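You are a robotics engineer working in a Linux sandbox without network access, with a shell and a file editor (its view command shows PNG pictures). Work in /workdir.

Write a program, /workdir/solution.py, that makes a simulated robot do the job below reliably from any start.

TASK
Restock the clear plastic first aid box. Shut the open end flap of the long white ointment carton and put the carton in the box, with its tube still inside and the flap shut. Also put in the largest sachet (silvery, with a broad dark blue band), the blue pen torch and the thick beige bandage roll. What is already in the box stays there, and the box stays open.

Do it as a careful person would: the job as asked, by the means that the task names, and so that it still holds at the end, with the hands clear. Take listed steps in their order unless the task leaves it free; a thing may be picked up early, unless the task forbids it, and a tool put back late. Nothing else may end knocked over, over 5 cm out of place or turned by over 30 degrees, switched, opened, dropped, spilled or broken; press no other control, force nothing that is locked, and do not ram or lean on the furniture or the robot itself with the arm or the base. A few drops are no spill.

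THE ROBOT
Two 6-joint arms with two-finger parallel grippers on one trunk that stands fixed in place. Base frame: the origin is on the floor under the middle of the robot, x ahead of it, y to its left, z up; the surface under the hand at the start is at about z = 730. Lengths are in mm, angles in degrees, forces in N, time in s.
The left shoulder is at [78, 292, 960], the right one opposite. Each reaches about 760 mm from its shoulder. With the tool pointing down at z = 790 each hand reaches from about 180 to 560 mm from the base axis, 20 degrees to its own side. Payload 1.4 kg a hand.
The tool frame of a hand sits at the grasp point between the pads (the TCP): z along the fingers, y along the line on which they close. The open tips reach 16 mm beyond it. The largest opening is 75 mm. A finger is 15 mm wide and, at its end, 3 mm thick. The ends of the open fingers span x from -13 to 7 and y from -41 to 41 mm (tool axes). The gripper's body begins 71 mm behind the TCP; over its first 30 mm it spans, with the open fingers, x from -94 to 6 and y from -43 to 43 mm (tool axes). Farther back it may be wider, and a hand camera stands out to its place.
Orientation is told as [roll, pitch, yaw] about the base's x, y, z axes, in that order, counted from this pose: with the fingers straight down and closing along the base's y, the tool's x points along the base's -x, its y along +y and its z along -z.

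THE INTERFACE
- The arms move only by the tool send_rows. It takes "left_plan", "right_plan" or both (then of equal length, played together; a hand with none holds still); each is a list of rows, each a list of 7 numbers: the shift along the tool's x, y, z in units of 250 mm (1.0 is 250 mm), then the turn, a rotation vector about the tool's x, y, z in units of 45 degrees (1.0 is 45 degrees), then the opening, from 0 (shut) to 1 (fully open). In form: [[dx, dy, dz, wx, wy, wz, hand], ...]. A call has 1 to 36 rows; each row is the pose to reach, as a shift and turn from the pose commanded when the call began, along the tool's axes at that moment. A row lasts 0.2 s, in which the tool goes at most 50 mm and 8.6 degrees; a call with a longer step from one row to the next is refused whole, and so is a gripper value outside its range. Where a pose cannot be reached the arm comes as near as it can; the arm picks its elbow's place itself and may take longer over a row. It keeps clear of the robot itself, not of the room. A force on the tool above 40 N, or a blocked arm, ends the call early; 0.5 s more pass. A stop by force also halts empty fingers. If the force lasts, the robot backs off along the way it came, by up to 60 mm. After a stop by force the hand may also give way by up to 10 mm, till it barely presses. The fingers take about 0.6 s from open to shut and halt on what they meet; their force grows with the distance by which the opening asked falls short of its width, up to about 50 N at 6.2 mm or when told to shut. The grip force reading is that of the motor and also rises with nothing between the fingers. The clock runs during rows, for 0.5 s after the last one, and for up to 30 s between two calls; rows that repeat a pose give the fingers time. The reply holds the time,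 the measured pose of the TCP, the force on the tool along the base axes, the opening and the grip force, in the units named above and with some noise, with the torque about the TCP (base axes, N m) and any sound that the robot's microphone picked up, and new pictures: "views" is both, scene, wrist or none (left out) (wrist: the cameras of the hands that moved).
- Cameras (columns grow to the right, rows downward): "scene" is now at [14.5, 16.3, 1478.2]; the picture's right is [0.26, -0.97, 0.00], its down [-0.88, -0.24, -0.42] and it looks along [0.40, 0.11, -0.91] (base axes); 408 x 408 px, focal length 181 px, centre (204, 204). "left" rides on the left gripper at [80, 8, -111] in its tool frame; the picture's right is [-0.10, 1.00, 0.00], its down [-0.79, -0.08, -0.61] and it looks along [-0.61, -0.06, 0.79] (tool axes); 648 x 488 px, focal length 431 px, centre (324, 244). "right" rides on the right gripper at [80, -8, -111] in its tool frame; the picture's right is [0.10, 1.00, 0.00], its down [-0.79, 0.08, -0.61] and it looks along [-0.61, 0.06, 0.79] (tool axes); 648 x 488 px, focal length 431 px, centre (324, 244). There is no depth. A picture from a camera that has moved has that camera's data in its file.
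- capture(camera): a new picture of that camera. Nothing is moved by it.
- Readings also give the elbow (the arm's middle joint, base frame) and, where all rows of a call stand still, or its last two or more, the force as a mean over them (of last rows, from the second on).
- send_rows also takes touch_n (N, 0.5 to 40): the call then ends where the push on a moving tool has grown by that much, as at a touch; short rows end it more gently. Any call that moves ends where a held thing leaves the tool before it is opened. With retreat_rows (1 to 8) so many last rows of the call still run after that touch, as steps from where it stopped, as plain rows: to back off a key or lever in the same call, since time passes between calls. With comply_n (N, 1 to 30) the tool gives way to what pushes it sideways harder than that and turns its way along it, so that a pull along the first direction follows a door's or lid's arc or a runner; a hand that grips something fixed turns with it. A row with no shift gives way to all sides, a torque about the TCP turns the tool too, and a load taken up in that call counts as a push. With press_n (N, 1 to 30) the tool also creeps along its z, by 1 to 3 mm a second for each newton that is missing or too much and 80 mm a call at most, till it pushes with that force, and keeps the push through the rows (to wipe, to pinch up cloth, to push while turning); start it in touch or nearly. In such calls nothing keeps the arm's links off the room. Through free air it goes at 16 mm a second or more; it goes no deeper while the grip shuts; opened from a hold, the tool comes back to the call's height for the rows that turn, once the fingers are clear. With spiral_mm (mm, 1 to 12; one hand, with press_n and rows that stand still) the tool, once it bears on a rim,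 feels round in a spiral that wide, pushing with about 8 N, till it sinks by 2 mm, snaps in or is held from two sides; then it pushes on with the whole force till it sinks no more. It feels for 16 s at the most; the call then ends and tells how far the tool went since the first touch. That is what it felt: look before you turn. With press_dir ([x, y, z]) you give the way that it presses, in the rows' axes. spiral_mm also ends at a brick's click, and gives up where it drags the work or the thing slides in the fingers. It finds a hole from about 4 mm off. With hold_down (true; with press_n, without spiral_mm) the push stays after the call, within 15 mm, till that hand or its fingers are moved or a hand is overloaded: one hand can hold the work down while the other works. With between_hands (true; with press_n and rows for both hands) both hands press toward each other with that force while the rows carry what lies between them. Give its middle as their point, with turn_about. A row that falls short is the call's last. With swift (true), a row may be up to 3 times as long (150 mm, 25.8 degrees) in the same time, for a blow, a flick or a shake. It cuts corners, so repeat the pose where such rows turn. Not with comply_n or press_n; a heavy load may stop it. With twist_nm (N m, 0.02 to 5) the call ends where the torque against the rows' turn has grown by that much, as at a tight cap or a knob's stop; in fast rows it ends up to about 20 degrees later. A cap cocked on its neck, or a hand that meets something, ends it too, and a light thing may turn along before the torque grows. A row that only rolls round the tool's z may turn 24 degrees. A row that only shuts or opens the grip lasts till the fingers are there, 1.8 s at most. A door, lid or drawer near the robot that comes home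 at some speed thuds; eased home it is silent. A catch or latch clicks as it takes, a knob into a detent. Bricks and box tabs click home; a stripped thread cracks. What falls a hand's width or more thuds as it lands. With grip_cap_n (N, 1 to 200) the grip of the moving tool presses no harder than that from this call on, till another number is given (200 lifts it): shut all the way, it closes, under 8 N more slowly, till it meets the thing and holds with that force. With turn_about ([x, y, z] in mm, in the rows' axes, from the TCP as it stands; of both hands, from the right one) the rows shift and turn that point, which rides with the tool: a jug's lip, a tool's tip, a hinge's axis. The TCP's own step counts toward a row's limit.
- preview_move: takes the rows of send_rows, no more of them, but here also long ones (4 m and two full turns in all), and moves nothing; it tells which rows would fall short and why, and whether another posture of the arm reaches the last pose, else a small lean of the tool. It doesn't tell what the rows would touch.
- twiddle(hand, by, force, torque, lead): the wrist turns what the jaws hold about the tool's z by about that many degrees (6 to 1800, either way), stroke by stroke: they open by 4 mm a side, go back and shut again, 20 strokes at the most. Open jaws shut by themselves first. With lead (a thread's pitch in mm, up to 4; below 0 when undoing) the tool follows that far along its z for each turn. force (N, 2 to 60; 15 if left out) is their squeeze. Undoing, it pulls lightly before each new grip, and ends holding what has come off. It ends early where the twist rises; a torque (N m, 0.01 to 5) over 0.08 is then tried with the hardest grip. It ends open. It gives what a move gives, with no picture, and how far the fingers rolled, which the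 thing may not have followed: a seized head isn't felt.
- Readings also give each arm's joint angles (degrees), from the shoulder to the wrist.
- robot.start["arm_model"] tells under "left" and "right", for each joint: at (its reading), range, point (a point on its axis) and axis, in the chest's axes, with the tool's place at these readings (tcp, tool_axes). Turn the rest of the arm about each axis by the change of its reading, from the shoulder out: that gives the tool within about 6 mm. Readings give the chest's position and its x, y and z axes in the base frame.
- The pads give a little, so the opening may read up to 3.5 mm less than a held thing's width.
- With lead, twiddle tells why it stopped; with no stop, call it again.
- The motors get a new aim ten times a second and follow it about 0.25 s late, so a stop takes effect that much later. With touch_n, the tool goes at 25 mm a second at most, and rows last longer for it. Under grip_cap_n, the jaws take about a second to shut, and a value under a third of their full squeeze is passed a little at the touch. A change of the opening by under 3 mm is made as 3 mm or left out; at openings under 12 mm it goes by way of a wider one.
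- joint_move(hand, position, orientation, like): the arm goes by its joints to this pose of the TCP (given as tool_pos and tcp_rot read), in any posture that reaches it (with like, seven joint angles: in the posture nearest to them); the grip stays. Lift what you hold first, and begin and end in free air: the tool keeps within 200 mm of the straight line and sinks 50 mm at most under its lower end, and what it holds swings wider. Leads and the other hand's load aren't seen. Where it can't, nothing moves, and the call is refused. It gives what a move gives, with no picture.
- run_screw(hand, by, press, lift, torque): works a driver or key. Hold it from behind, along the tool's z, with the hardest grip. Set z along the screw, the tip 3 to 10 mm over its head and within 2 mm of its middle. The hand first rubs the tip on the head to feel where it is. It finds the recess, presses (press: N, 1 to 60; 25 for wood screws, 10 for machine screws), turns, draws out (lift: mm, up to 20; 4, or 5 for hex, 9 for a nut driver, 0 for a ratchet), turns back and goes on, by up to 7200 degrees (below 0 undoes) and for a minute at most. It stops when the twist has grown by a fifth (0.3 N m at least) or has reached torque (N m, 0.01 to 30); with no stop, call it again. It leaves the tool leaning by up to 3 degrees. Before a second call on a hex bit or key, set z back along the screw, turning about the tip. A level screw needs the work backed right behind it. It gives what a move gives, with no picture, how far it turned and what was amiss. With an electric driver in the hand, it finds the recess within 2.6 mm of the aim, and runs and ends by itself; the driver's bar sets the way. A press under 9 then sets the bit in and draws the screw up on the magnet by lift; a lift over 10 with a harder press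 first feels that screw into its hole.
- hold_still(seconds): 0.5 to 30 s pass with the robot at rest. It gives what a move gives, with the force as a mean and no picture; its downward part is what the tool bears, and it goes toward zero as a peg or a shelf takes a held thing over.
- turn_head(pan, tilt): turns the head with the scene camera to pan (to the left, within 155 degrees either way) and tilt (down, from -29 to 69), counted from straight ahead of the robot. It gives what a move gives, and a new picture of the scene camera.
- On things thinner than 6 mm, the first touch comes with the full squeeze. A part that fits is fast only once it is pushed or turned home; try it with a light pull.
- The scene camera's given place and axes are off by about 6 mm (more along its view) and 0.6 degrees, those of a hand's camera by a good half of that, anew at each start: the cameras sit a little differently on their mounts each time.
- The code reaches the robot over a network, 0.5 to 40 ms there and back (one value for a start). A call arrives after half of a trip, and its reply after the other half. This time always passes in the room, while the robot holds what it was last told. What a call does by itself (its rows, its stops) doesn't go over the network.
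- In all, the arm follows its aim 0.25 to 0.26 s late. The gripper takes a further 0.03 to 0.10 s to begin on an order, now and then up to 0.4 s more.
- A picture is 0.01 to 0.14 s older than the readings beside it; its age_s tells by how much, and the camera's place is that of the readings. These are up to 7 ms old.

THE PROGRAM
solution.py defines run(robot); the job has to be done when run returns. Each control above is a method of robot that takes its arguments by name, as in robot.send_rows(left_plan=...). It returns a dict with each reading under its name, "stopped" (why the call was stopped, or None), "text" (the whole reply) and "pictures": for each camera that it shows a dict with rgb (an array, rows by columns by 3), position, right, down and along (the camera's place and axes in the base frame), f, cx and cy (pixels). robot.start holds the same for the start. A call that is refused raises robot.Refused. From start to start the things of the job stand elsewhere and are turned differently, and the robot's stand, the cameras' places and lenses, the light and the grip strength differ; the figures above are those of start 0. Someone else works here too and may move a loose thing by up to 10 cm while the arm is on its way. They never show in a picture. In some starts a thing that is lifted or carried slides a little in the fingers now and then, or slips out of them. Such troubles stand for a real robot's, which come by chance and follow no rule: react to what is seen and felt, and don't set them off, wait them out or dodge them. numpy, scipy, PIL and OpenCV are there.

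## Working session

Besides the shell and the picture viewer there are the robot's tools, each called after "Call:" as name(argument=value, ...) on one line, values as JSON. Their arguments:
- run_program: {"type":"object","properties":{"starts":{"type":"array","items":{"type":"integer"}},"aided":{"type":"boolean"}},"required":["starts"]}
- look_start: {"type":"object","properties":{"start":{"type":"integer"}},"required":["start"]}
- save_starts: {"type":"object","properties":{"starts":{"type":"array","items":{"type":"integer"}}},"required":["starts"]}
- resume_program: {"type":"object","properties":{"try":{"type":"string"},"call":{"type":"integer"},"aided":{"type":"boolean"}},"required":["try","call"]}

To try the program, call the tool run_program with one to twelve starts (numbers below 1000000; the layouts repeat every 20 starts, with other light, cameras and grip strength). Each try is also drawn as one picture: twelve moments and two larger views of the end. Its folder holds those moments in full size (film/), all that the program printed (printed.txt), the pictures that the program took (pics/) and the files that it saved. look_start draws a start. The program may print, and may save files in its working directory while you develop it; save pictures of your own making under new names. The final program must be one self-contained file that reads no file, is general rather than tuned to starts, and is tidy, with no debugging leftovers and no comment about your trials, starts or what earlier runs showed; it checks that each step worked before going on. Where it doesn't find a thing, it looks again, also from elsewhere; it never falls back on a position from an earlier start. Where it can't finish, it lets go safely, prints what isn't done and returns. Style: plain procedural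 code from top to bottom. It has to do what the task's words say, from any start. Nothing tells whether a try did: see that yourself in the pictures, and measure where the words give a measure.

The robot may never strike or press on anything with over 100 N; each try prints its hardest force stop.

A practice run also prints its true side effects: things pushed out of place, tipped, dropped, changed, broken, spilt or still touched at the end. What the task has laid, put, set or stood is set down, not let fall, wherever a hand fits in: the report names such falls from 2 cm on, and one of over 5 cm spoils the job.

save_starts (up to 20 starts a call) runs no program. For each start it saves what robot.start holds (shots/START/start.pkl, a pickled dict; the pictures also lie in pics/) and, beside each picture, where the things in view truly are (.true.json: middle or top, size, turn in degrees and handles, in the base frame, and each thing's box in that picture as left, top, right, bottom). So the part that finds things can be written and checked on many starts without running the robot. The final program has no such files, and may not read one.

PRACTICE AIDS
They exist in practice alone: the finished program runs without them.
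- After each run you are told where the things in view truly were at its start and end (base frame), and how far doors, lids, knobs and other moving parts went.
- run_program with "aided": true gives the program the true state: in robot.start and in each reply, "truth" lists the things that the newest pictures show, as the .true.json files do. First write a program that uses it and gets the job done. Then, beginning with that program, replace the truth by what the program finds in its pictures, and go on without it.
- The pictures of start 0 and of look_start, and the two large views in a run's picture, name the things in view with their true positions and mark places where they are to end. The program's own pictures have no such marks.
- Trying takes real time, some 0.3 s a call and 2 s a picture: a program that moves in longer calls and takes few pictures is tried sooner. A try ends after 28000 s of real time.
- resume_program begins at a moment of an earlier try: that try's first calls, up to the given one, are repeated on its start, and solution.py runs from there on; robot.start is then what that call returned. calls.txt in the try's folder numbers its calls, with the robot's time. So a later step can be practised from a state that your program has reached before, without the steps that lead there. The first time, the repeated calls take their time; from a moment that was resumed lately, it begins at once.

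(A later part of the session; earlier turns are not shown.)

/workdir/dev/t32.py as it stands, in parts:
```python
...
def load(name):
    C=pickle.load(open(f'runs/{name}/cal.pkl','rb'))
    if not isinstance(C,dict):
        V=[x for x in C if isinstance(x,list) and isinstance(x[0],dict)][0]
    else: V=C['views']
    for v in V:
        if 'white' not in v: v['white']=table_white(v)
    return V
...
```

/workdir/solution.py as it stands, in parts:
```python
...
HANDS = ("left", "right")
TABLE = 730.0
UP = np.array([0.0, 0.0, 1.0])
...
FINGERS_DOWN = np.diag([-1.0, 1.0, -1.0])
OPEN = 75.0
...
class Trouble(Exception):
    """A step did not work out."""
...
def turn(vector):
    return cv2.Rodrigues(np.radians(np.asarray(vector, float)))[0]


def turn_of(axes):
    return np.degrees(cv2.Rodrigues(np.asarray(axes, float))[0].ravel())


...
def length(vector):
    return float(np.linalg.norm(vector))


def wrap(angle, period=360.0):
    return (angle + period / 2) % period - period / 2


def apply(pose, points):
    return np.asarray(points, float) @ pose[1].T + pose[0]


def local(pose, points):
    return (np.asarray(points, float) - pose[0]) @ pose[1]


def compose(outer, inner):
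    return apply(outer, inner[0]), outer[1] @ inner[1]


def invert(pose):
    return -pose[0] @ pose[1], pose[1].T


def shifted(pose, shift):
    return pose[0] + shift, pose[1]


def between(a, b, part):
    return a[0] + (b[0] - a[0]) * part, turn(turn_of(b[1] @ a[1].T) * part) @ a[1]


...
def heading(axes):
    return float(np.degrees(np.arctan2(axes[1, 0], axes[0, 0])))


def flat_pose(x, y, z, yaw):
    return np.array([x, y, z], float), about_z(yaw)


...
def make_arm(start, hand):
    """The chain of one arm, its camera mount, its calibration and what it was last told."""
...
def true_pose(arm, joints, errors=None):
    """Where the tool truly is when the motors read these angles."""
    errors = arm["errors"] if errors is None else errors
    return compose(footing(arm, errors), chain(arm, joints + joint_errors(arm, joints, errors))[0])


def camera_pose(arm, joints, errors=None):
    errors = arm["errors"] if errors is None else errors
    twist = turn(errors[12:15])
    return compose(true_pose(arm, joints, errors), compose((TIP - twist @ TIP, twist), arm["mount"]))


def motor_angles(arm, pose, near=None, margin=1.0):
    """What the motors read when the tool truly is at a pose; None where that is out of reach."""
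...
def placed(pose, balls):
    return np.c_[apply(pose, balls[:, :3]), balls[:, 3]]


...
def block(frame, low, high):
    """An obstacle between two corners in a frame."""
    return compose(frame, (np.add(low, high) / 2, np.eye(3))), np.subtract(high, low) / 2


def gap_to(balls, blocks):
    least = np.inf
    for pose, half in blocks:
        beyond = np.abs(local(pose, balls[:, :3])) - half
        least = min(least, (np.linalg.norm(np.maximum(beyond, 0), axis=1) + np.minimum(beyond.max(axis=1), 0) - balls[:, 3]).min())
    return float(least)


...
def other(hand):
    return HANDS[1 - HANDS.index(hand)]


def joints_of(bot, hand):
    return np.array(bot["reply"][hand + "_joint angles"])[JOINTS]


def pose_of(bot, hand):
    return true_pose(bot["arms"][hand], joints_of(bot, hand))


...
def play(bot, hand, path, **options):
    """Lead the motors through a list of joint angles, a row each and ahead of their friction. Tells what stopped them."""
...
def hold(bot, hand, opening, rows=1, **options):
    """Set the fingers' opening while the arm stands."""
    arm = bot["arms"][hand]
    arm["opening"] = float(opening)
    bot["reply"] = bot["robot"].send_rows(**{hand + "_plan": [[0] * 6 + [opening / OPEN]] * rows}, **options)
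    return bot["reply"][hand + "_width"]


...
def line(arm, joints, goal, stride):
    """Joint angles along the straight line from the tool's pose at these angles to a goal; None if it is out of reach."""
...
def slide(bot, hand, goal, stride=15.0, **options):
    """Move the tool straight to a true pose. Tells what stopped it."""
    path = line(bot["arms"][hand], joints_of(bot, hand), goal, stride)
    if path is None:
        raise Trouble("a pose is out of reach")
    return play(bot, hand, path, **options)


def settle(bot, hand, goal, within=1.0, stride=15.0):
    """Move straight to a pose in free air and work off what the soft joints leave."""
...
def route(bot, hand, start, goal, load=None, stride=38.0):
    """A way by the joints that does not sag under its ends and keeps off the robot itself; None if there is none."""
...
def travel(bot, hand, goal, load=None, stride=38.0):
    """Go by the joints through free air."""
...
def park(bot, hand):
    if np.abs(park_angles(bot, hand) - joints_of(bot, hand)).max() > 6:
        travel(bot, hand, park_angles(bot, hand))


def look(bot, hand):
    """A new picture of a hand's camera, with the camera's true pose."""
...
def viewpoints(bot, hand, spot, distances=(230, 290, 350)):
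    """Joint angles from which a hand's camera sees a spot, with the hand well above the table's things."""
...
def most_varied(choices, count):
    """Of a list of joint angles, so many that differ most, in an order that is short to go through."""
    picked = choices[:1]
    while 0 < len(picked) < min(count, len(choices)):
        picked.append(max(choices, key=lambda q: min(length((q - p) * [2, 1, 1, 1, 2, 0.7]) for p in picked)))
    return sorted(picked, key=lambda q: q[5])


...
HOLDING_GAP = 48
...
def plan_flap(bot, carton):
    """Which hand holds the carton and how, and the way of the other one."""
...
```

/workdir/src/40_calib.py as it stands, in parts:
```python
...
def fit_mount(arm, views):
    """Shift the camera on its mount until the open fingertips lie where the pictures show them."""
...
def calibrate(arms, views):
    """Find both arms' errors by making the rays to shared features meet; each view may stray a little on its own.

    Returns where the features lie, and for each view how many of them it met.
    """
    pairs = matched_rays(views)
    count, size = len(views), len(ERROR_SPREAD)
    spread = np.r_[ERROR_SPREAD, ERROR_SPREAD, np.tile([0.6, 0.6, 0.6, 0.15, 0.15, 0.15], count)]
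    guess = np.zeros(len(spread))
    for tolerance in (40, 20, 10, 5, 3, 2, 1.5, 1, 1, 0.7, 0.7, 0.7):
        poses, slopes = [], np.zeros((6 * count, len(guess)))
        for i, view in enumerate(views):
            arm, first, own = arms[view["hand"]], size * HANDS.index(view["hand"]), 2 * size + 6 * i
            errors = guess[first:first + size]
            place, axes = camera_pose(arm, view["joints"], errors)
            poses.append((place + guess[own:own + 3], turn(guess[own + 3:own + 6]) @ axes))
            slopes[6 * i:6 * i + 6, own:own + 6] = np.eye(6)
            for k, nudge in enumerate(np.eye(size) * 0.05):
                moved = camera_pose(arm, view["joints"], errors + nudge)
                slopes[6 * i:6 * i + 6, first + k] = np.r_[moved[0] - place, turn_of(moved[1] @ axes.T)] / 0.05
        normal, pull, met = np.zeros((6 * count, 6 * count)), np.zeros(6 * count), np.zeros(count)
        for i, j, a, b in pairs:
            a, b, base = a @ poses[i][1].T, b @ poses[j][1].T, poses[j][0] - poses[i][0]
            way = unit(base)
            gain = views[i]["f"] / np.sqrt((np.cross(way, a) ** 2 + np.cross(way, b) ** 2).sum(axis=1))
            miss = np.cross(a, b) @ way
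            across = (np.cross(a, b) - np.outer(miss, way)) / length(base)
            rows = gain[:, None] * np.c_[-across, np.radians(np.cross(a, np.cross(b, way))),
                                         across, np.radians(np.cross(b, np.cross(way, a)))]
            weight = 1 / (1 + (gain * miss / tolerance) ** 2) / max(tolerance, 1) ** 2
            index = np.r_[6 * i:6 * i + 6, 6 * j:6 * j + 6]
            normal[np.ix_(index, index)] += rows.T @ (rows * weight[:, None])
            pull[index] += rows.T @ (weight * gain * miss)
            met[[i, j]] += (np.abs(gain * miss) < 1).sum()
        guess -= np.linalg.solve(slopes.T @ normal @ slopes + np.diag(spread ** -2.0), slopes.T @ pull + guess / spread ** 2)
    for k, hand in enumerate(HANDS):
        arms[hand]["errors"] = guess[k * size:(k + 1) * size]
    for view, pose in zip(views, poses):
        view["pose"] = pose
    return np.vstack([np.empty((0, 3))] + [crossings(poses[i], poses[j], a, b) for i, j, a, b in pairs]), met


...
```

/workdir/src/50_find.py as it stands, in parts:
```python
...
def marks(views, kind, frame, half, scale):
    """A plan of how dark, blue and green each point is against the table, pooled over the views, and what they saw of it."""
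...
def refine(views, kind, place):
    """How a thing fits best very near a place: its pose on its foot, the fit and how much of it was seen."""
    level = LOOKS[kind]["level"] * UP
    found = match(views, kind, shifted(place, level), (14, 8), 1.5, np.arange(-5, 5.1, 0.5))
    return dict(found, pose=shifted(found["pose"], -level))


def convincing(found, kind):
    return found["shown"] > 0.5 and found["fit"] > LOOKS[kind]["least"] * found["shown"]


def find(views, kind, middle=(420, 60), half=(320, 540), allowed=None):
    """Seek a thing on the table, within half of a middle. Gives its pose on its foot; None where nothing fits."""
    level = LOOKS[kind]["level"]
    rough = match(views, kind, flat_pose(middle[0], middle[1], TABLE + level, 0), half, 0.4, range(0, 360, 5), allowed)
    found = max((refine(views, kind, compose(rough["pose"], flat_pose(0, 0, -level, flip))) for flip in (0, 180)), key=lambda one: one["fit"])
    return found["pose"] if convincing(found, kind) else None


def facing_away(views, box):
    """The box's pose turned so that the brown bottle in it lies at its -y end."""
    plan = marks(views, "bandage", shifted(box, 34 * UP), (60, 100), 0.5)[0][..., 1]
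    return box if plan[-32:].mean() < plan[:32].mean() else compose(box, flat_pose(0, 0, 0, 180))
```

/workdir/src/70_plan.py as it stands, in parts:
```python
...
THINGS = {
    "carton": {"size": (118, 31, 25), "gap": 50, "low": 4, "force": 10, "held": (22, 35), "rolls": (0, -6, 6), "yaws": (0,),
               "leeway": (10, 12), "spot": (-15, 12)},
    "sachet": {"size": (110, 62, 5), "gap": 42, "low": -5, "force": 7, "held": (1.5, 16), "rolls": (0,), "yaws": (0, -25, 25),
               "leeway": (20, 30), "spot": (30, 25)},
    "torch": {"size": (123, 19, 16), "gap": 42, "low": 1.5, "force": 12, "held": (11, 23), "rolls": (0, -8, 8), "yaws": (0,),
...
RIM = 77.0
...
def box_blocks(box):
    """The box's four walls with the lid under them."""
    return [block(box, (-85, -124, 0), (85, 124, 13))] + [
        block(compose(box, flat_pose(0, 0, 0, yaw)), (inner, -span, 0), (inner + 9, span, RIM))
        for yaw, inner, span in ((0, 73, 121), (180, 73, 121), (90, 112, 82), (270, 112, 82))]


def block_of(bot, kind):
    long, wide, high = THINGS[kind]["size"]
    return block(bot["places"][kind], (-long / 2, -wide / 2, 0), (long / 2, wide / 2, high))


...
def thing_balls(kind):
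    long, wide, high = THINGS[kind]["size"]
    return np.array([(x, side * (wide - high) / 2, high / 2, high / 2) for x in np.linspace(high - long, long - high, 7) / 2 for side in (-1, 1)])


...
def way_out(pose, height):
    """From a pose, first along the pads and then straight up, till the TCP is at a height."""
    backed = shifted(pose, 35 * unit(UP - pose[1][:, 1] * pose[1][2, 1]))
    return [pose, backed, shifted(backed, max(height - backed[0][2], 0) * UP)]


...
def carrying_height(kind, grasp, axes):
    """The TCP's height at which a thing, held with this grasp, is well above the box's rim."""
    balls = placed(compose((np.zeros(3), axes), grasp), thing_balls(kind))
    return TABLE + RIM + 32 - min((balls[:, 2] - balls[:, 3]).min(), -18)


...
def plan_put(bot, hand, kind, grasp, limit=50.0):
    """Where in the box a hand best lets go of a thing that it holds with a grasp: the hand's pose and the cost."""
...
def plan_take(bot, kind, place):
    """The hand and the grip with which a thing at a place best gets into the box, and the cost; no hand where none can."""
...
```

```bash
cd /workdir && python3 - <<'E'
p='src/50_find.py'; s=open(p).read()
a=s.index('def facing_away(')
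s=s[:a]+'''def bottle_first(views, box):
    """The box's pose, turned so that the brown bottle in it lies at its -y end."""
    blueness = marks(views, "bandage", shifted(box, 34 * UP), (60, 100), 0.5)[0][..., 1]
    return box if np.percentile(blueness[-32:], 5) < np.percentile(blueness[:32], 5) else compose(box, flat_pose(0, 0, 0, 180))


'''
open(p,'w').write(s)
E
cat > src/60_survey.py <<'E'
# ---------------------------------------------------------------- looking round

# Rows of an overview: the hand's x, its height over the table and its outward lean.
OVERVIEWS = ([(225, 260, 0), (320, 290, 10), (420, 290, 15)], [(260, 330, -8), (370, 330, 25), (440, 220, 30)])


def overview(bot, hand, rows):
    """Pictures of a hand's side of the table from high up."""
    views, columns = [], (340, 110) if hand == "left" else (-230, -40)
    park(bot, other(hand))
    bot["arms"][hand]["opening"] = OPEN
    for y, order in zip(columns, (1, -1)):
        for x, height, lean in rows[::order]:
            poses = [(np.array([x - short, y, TABLE + height]), turn([0, -lean, 0]) @ FINGERS_DOWN) for short in (0, 40, 80)]
            reached = [joints for joints in (motor_angles(bot["arms"][hand], pose) for pose in poses) if joints is not None]
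            views += look_from(bot, hand, reached[:1])
    return views


def look_from(bot, hand, stations):
    """A picture from each of these joint angles to which there is a free way."""
    views = []
    for joints in stations:
        if route(bot, hand, joints_of(bot, hand), joints) is not None:
            travel(bot, hand, joints)
            views.append(look(bot, hand))
    return views


def guise(bot, kind):
    return "open carton" if kind == "carton" and not bot["flap shut"] else kind


def spot(bot, views, kind, near=None):
    """Find a thing in the views, apart from the box and the other things, and note its place. Tells whether it was found."""
    taken = [block(place, (-90, -129, -50), (90, 129, 99)) if name == "box" else block_of(bot, name, 10)
             for name, place in bot["places"].items() if name != kind and name not in bot["stowed"]]

    def allowed(points):
        return np.all([(np.abs(local(pose, points)) > half)[..., :2].any(axis=-1) for pose, half in taken], axis=0)

    window = () if near is None else (near[0], (135, 135))
    place = find(views, guise(bot, kind), *window, allowed=allowed if taken and kind != "box" else None)
    if place is not None:
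        bot["places"][kind] = bottle_first(views, place) if kind == "box" else place
    return place is not None


def seek(bot, kind):
    """Find a thing anew: from several sides round its last place, then all over the table."""
    last = bot["places"].pop(kind, None)
    for hand in [] if last is None else sorted(HANDS, key=lambda one: length(bot["arms"][one]["points"][0] - last[0])):
        park(bot, other(hand))
        bot["arms"][hand]["opening"] = OPEN
        views = look_from(bot, hand, most_varied(viewpoints(bot, hand, last[0], (350, 410)), 3))
        if views and spot(bot, views, kind, last):
            return
    for rows in OVERVIEWS:
        if spot(bot, [view for hand in HANDS for view in overview(bot, hand, rows)], kind):
            return
    raise Trouble("the " + kind + " is not in sight")


def level_arms(bot, views, points):
    """Raise or lower the whole model so that the print on the carton lies at the carton's height. Tells whether it could."""
    on_top = local(bot["places"]["carton"], points)
    on_top = on_top[(np.abs(on_top - [0, 0, 25]) < [55, 14, 20]).all(axis=1)]
    if len(on_top) < 30:
        return False
    rise = 25 - np.median(on_top[:, 2])
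    for arm in bot["arms"].values():
        arm["errors"][-1] += rise
    for view in views:
        view["pose"] = shifted(view["pose"], rise * UP)
    return True


def survey(bot):
    """Look the table over, calibrate both arms on what they see, and note where the things lie."""
    views = []
    for hand in HANDS:
        seen = overview(bot, hand, OVERVIEWS[0])
        fit_mount(bot["arms"][hand], seen)
        views += seen
    calibrate(bot["arms"], views)
    for kind in ("box", "carton"):
        if not spot(bot, views, kind):
            seek(bot, kind)
    for _ in range(3):
        near = []
        for hand in HANDS[::-1]:
            park(bot, other(hand))
            near += look_from(bot, hand, most_varied(viewpoints(bot, hand, apply(bot["places"]["carton"], [30, 0, 25])), 6))
        views += near
        points = calibrate(bot["arms"], views)
        if spot(bot, near, "carton", bot["places"]["carton"]) and level_arms(bot, views, points):
            for kind in ("box", "bandage", "torch", "carton", "sachet"):
                spot(bot, views, kind)
            return
        seek(bot, "carton")
    raise Trouble("the arms could not be calibrated")


E
python3 - <<'E'
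p='/workdir/src/40_calib.py'; s=open(p).read()
s=s.replace('''    Returns where the features lie, and for each view how many of them it met.
''','''    Gives the points where the features lie.
''')
s=s.replace('''        normal, pull, met = np.zeros((6 * count, 6 * count)), np.zeros(6 * count), np.zeros(count)
''','''        normal, pull = np.zeros((6 * count, 6 * count)), np.zeros(6 * count)
''')
s=s.replace('''            met[[i, j]] += (np.abs(gain * miss) < 1).sum()
''','')
s=s.replace("for i, j, a, b in pairs]), met","for i, j, a, b in pairs])")
open(p,'w').write(s)
p='/workdir/src/70_plan.py'; s=open(p).read()
s=s.replace('''def block_of(bot, kind):
    long, wide, high = THINGS[kind]["size"]
    return block(bot["places"][kind], (-long / 2, -wide / 2, 0), (long / 2, wide / 2, high))
''','''def block_of(bot, kind, margin=0.0):
    long, wide, high = THINGS[kind]["size"]
    return block(bot["places"][kind], (-long / 2 - margin, -wide / 2 - margin, 0), (long / 2 + margin, wide / 2 + margin, high))
''')
open(p,'w').write(s)
E
cat > src/90_job.py <<'E'
# ---------------------------------------------------------------- taking and setting down

def must(stopped):
    if stopped:
        raise Trouble("the hand was stopped: " + stopped)


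def go_above(bot, hand, pose, load=None):
    joints = motor_angles(bot["arms"][hand], pose)
    if joints is None:
        raise Trouble("a pose is out of reach")
    travel(bot, hand, joints, load, 38.0 if load is None else 26.0)


def alike(place, known):
    """A place, or the same one end for end, whichever is turned more as the known one."""
    return place if place[1][:, 0] @ known[1][:, 0] > 0 else compose(place, flat_pose(0, 0, 0, 180))


def has_moved(place, known, way, angle):
    return length(place[0] - known[0]) > way or abs(wrap(heading(place[1]) - heading(known[1]))) > angle


def check_place(bot, hand, kind, hover):
    """Look at a thing from near a hand's hovering pose and note its place. Tells whether that is still about the same."""
    arm, known = bot["arms"][hand], bot["places"][kind]
    arm["opening"], aim, walls = OPEN, motor_angles(arm, hover), box_blocks(bot["places"]["box"])

    def cost(joints):
        sight = np.linspace(known[0] + 20 * UP, camera_pose(arm, joints)[0], 20)
        return np.abs(joints - aim).sum() + 5 * max(30 - gap_to(np.c_[sight, np.zeros(20)], walls), 0)

    views = look_from(bot, hand, sorted(viewpoints(bot, hand, known[0]), key=cost)[:1])
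    if not (views and spot(bot, views, kind, known)):
        seek(bot, kind)
        return False
    if guise(bot, kind) != "open carton":
        bot["places"][kind] = alike(bot["places"][kind], known)
    return not has_moved(bot["places"][kind], known, 12, 8)


def reach_for(bot, hand, kind, grip, opening):
    """Bring the open fingers round a thing, looking on the way. Gives the grip as corrected; None if the thing has moved."""
    on_thing = compose(invert(bot["places"][kind]), grip)
    park(bot, other(hand))
    if not check_place(bot, hand, kind, way_out(grip, TABLE + RIM + 50)[2]):
        return None
    grip, backed, hover = way_out(compose(bot["places"][kind], on_thing), TABLE + RIM + 50)
    bot["arms"][hand]["opening"] = opening
    go_above(bot, hand, hover)
    settle(bot, hand, shifted(backed, 8 * UP), 2.0)
    known, view = bot["places"][kind], look(bot, hand)
    found = max((refine([view], guise(bot, kind), compose(known, flat_pose(0, 0, 0, flip))) for flip in (0, 180)), key=lambda one: one["fit"])
    place = alike(found["pose"], known)
    if not convincing(found, guise(bot, kind)) or has_moved(place, known, 11, 4.5):
        rise(bot, hand)
        return None
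    bot["places"][kind] = place
    grip, backed, _ = way_out(compose(place, on_thing), 0)
    settle(bot, hand, backed)
    must(slide(bot, hand, grip, 8))
    return grip


def rise(bot, hand, height=TABLE + RIM + 50, stride=15.0):
    """Draw a hand straight out of where it is, as high as the arm allows up to a height. Tells what stopped it."""
    arm, path = bot["arms"][hand], [joints_of(bot, hand)]
    if pose_of(bot, hand)[0][2] > height - 5:
        return None
    for goal in way_out(pose_of(bot, hand), height)[1:]:
        start = true_pose(arm, path[-1])
        path += next(filter(None, (line(arm, path[-1], between(start, goal, part), stride) for part in (1, 0.8, 0.6, 0.4, 0.2))), [])
    return play(bot, hand, path[1:])


def holds(bot, hand, kind):
    least, most = THINGS[kind]["held"]
    return least < bot["reply"][hand + "_width"] < most and bot["reply"][hand + "_finger_force"] > 1.5


def take(bot, hand, kind, grip):
    """Pick a thing up. Gives its pose in the hand; None if it has moved."""
    thing = THINGS[kind]
    grip = reach_for(bot, hand, kind, grip, thing["gap"])
    if grip is None:
        return None
    for _ in range(3 if thing["low"] < 0 else 0):
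        if pose_of(bot, hand)[0][2] - grip[0][2] < 3:
            grip = shifted(grip, -3 * UP)
            must(slide(bot, hand, shifted(pose_of(bot, hand), -3 * UP), 8))
    hold(bot, hand, 0, grip_cap_n=thing["force"])
    if not holds(bot, hand, kind):
        raise Trouble("the fingers missed the " + kind)
    grasp = compose(invert(pose_of(bot, hand)), bot["places"][kind])
    grasp = shifted(grasp, [0, -apply(grasp, [0, 0, thing["size"][2] / 2])[1], 0])
    bot["held"] = (hand, kind, grasp)
    must(rise(bot, hand, carrying_height(kind, grasp, grip[1]), 10))
    return grasp


def lower(bot, hand, pose):
    """Go down to a pose in small steps, till what the hand holds comes to rest on something."""
    start, lag = pose_of(bot, hand), 0.0
    count = int(np.ceil(length(pose[0] - start[0]) / 6))
    for k in range(1, count + 1):
        goal = shifted(between(start, pose, k / count), lag * UP)
        must(slide(bot, hand, goal, 8))
        lag = pose_of(bot, hand)[0][2] - between(start, pose, k / count)[0][2]
        if lag > 4.5:
            return


def set_down(bot, pose):
    """Carry the held thing to where the hand has a pose, lower it till it rests, and let go."""
    hand, kind, grasp = bot["held"]
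    _, backed, hover = way_out(pose, carrying_height(kind, grasp, pose[1]))
    go_above(bot, hand, hover, placed(grasp, thing_balls(kind)))
    settle(bot, hand, shifted(backed, min(hover[0][2] - backed[0][2], 15) * UP), 2.0, 10)
    if not holds(bot, hand, kind):
        raise Trouble("the " + kind + " has slipped")
    lower(bot, hand, backed)
    lower(bot, hand, pose)
    bot["places"][kind] = compose(pose_of(bot, hand), grasp)
    release(bot, hand, kind)
    rise(bot, hand)


def release(bot, hand, kind):
    hold(bot, hand, max(THINGS[kind]["gap"] - 8, bot["reply"][hand + "_width"] + 8), rows=3)
    bot["held"] = None


# ---------------------------------------------------------------- the job

def fold_flap(bot, hand, way):
    """Lead the shut fingers along a way round the flap's hinge and push till it clicks. Tells whether it did."""
    inward = bot["places"]["carton"][1] @ [-1, 0, 0]
    hold(bot, hand, 0, grip_cap_n=8)
    go_above(bot, hand, way[0])
    settle(bot, hand, way[1])
    clicked = False
    for pose in way[2:]:
        if not clicked:
            must(slide(bot, hand, pose, 5))
            clicked = "click" in bot["reply"]["text"]
    for _ in range(8):
        if not clicked:
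            must(slide(bot, hand, shifted(pose_of(bot, hand), 3 * inward), 5))
            clicked = "click" in bot["reply"]["text"]
    slide(bot, hand, shifted(way[-1], -18 * inward + 4 * UP))
    rise(bot, hand)
    return clicked


def shut_flap(bot):
    """One hand holds the carton on the table while the other folds its flap in."""
    known = bot["places"]["carton"]
    hand, grip, way = plan_flap(bot, known)
    if reach_for(bot, hand, "carton", grip, HOLDING_GAP) is None:
        return
    hold(bot, hand, 0, grip_cap_n=THINGS["carton"]["force"])
    if not holds(bot, hand, "carton"):
        raise Trouble("the fingers missed the carton")
    correction = compose(bot["places"]["carton"], invert(known))
    bot["flap shut"] = fold_flap(bot, other(hand), [compose(correction, pose) for pose in way])
    release(bot, hand, "carton")
    rise(bot, hand)


def stow(bot, kind):
    """Take a thing from the table and lay it in the box."""
    hand, grip, _ = plan_take(bot, kind, bot["places"][kind])
    if hand is None:
        raise Trouble("no hand can bring the " + kind + " to the box")
    grasp = take(bot, hand, kind, grip)
    if grasp is None:
        return
    pose = plan_put(bot, hand, kind, grasp)[0]
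    if pose is None:
        raise Trouble("the " + kind + " does not fit in as it is held")
    set_down(bot, pose)
    bot["stowed"].append(kind)


def clear_hands(bot):
    """Lay back what is still held, open the fingers and lift both hands."""
    if bot["held"] and holds(bot, *bot["held"][:2]):
        hand, kind, grasp = bot["held"]
        set_down(bot, shifted(compose(bot["places"][kind], invert(grasp)), -3 * UP))
    bot["held"] = None
    for hand in HANDS:
        if bot["arms"][hand]["opening"] == 0:
            hold(bot, hand, bot["reply"][hand + "_width"] + 14, rows=3)
        rise(bot, hand)


def attempt(bot, step, kind, done):
    """Work at a step on a thing till it is done, finding the thing anew after each mishap."""
    for _ in range(8):
        if done():
            return
        if kind not in bot["places"]:
            seek(bot, kind)
        try:
            step()
        except (Trouble, bot["robot"].Refused) as trouble:
            print("Trying again:", trouble)
            clear_hands(bot)
            seek(bot, kind)


def run(robot):
    bot = {"robot": robot, "reply": robot.start, "arms": {hand: make_arm(robot.start, hand) for hand in HANDS},
           "places": {}, "stowed": [], "flap shut": False, "held": None}
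    survey(bot)
    job(bot)


def job(bot):
    attempt(bot, lambda: shut_flap(bot), "carton", lambda: bot["flap shut"])
    for kind in THINGS:
        attempt(bot, lambda: stow(bot, kind), kind, lambda: kind in bot["stowed"])
    for hand in HANDS:
        park(bot, hand)
E
cat > dev/trace.py <<'E'


# ======== DEV TRACING
import pickle,os,time,sys,builtins
np.set_printoptions(suppress=True,precision=1,linewidth=200)
LOG=open('log.txt','w'); CALLS=[0]; BOT=[None]; VIEWS=[]
def log(*a): builtins.print(CALLS[0],*a,file=LOG,flush=True)
class Counted:
    def __init__(s,r): s.r=r; s.start=r.start; s.Refused=r.Refused
    def __getattr__(s,n):
        f=getattr(s.r,n)
        def g(**k):
            CALLS[0]+=1; rep=f(**k)
            extra=[l for l in rep.get('text','').split('\n') if l.strip() and not any(l.startswith(k) for k in('clock','left_','right_','chest','head','truth','left joints','right joints'))]
            if n!='capture' and (extra or rep.get('stopped')): log('   TEXT',' | '.join(extra)[:300],rep.get('stopped'))
            return rep
        return g
def P_(p): return None if p is None else '%s %.1f'%(p[0],heading(p[1]))
def wrapf(name,before=None,after=None):
    f=globals()[name]
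    def g(*a,**k):
        if before: before(*a,**k)
        r=f(*a,**k)
        if after: after(r,*a,**k)
        return r
    globals()[name]=g
def dump(bot,tag):
    pickle.dump(({k:v for k,v in bot.items() if k!='robot'},CALLS[0]),open('state_%03d_%s.pkl'%(CALLS[0],tag),'wb')); log('== STATE',tag,'clock',bot['reply']['clock'])
def st(bot,hand):
    r=bot['reply']; return '%s tcp %s F %s w %.1f g %.1f'%(hand[0],pose_of(bot,hand)[0],np.array(r[hand+'_wrist_force']),r[hand+'_width'],r[hand+'_finger_force'])
def keep(r,bot,hand):
    VIEWS.append(dict({k:v for k,v in r.items() if k not in('rgb',)},call=CALLS[0],places=dict(bot['places']),stowed=list(bot['stowed']),held=bot['held'],shut=bot['flap shut']))
    VIEWS[-1]['free']=cv2.imencode('.png',r['free'])[1]
wrapf('look',after=keep)
wrapf('shut_flap',before=lambda bot:dump(bot,'flap'))
wrapf('stow',before=lambda bot,kind:dump(bot,kind))
wrapf('refine',after=lambda r,views,kind,place:log('  refine',kind,len(views),'fit %.2f shown %.2f'%(r['fit'],r['shown']),P_(r['pose']),'d',local(place,r['pose'][0])[:2]))
wrapf('spot',after=lambda r,bot,views,kind,near=None:log(' spot',kind,r,P_(bot['places'].get(kind))))
wrapf('seek',before=lambda bot,kind:(log(' SEEK',kind),builtins.print('seek',kind,CALLS[0])))
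wrapf('level_arms',after=lambda r,bot,*a:log(' level',r,bot['arms']['left']['errors'][-1]))
wrapf('slide',after=lambda r,bot,hand,goal,*a,**k:log('   slide',st(bot,hand),'err',pose_of(bot,hand)[0]-goal[0],r or ''))
wrapf('hold',after=lambda r,bot,hand,o,*a,**k:log('   hold',o,st(bot,hand)))
wrapf('rise',after=lambda r,bot,hand,*a,**k:log('   rise',st(bot,hand),r or ''))
wrapf('go_above',after=lambda r,bot,hand,*a,**k:log('   above',st(bot,hand)))
wrapf('plan_take',after=lambda r,bot,kind,place:log(' plan_take',kind,r[0],r[0] and turn_of(place[1].T@r[1][1]@FINGERS_DOWN.T),'%.1f'%r[2]))
wrapf('set_down',before=lambda bot,pose:log(' set_down',P_(compose(invert(bot['places']['box']),compose(pose,bot['held'][2]))),'tilt %.0f'%np.degrees(np.arccos(np.clip(compose(pose,bot['held'][2])[1][2,2],-1,1)))))
wrapf('reach_for',after=lambda r,bot,hand,kind,*a:(r is None) and builtins.print('moved',kind,CALLS[0]))
def print(*a): builtins.print(*a,CALLS[0]); log('PRINT',*a)
_run=run
RESUME=os.environ.get('X') or None
def run(robot):
    robot=Counted(robot)
    try:
        if RESUME:
            bot,CALLS[0]=pickle.load(open(RESUME,'rb')); bot['robot']=robot; bot['reply']=robot.start
            job(bot)
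        else: _run(robot)
    finally:
        pickle.dump(VIEWS,open('views.pkl','wb'))
E
cat > dev/mk.sh <<'E'
#!/bin/bash
# mk.sh [state.pkl]: traced build, optionally resuming from a dumped state
cd /workdir; cat src/*.py dev/trace.py > solution.py
[ -n "$1" ] && echo "RESUME='/workdir/$1'" >> solution.py
python3 -m py_compile solution.py && wc -l solution.py
E
chmod +x dev/mk.sh; dev/mk.sh; python3 -m pyflakes solution.py 2>/dev/null | head
```

```text
1302 solution.py
```

Call:
run_program(starts=[0])

```text
start 0: the program ran to its end; ended at 345 s after 228 calls; force stops 0; side effects: none; picture: runs/015_start0/film.png
truly, at the start (base frame, mm): carton flap middle [283.0, 47.0, 758.0], turned to 100.0 degrees (shut 0.0, open 150.0); ointment carton middle [334.0, 96.0, 742.0], turned -136.0 degrees; first aid box middle [492.0, 18.0, 770.0], turned -44.0 degrees; rehydration salts sachet middle [469.0, 187.0, 732.0]; pen torch middle [257.0, -93.0, 738.0], turned -53.0 degrees; crepe bandage middle [409.0, -129.0, 750.0]; torch key middle [271.0, -112.0, 748.0], slid to -0.0 (shut 0.0, open 2.0); surgical tape roll middle [402.0, -6.0, 757.0], turned 45.0 degrees; blister pack middle [198.0, -226.0, 732.0], turned -45.0 degrees; bottle cap middle [432.0, -15.0, 750.0], turned 46.0 degrees; antiseptic bottle middle [460.0, -43.0, 750.0], turned 46.0 degrees; gauze bandage middle [467.0, 51.0, 751.0]; gauze swab middle [480.0, 18.0, 757.0], its own corners [[437.0, -2.0, 769.0], [500.0, -26.0, 751.0], [525.0, 37.0, 750.0], [463.0, 62.0, 771.0]], 100% lying open; clear plastic bag middle [502.0, 35.0, 761.0]; first aid lid middle [492.0, 18.0, 736.0], turned 136.0 degrees; cotton wool roll middle [547.0, 71.0, 753.0]
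truly, at the end (base frame, mm): ointment carton middle [482.0, 14.0, 762.0], turned 29.0 degrees; first aid box middle [492.0, 16.0, 770.0], turned -42.0 degrees; rehydration salts sachet middle [533.0, 4.0, 754.0]; pen torch middle [471.0, 39.0, 766.0], turned -151.0 degrees; crepe bandage middle [520.0, -20.0, 780.0]; Thursday lid middle [199.0, -438.0, 754.0], turned to -0.0 degrees (shut 0.0, open 125.0); Friday lid middle [218.0, -455.0, 754.0], turned to -0.0 degrees (shut 0.0, open 125.0); pill box middle [199.0, -437.0, 741.0], turned -43.0 degrees; blister pack middle [198.0, -226.0, 732.0], turned -45.0 degrees; Saturday lid middle [237.0, -473.0, 754.0], turned to -0.0 degrees (shut 0.0, open 125.0); Sunday lid middle [256.0, -491.0, 754.0], turned to -0.0 degrees (shut 0.0, open 125.0); steel gallipot middle [180.0, -569.0, 748.0], turned -45.0 degrees; inspection card middle [-57.0, -417.0, 730.0], its own corners [[-124.0, -410.0, 730.0], [-42.0, -484.0, 730.0], [11.0, -424.0, 730.0], [-71.0, -351.0, 730.0]], 100% lying open; lid middle [-131.0, -491.0, 859.0], turned 35.0 degrees; medicine cup middle [-4.0, -583.0, 751.0], turned -45.0 degrees; medicine bottle middle [-131.0, -491.0, 798.0], turned 35.0 degrees
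truly, parts that move: carton flap turns from 0 (shut) to 150 (open) degrees: 100 at the start, -0 to 100 on the way, 0.1 at the end; torch key slides from 0 (shut) to 2 (open) mm: -0 at the start, -0 to -0 on the way, -0 at the end; Thursday lid turns from 0 (shut) to 125 (open) degrees: -0 at the start, -0 to -0 on the way, -0 at the end; Friday lid turns from 0 (shut) to 125 (open) degrees: -0 at the start, -0 to -0 on the way, -0 at the end; Saturday lid turns from 0 (shut) to 125 (open) degrees: -0 at the start, -0 to -0 on the way, -0 at the end; Sunday lid turns from 0 (shut) to 125 (open) degrees: -0 at the start, -0 to -0 on the way, -0 at the end; Tuesday lid turns from 0 (shut) to 125 (open) degrees: -0 at the start, -0 to -0 on the way, -0 at the end; Monday lid turns from 0 (shut) to 125 (open) degrees: -0 at the start, -0 to -0 on the way, -0 at the end
moved carton 58
moved carton 65
moved carton 72
Trying again: the fingers missed the sachet 136
seek sachet 139
moved bandage 204
```

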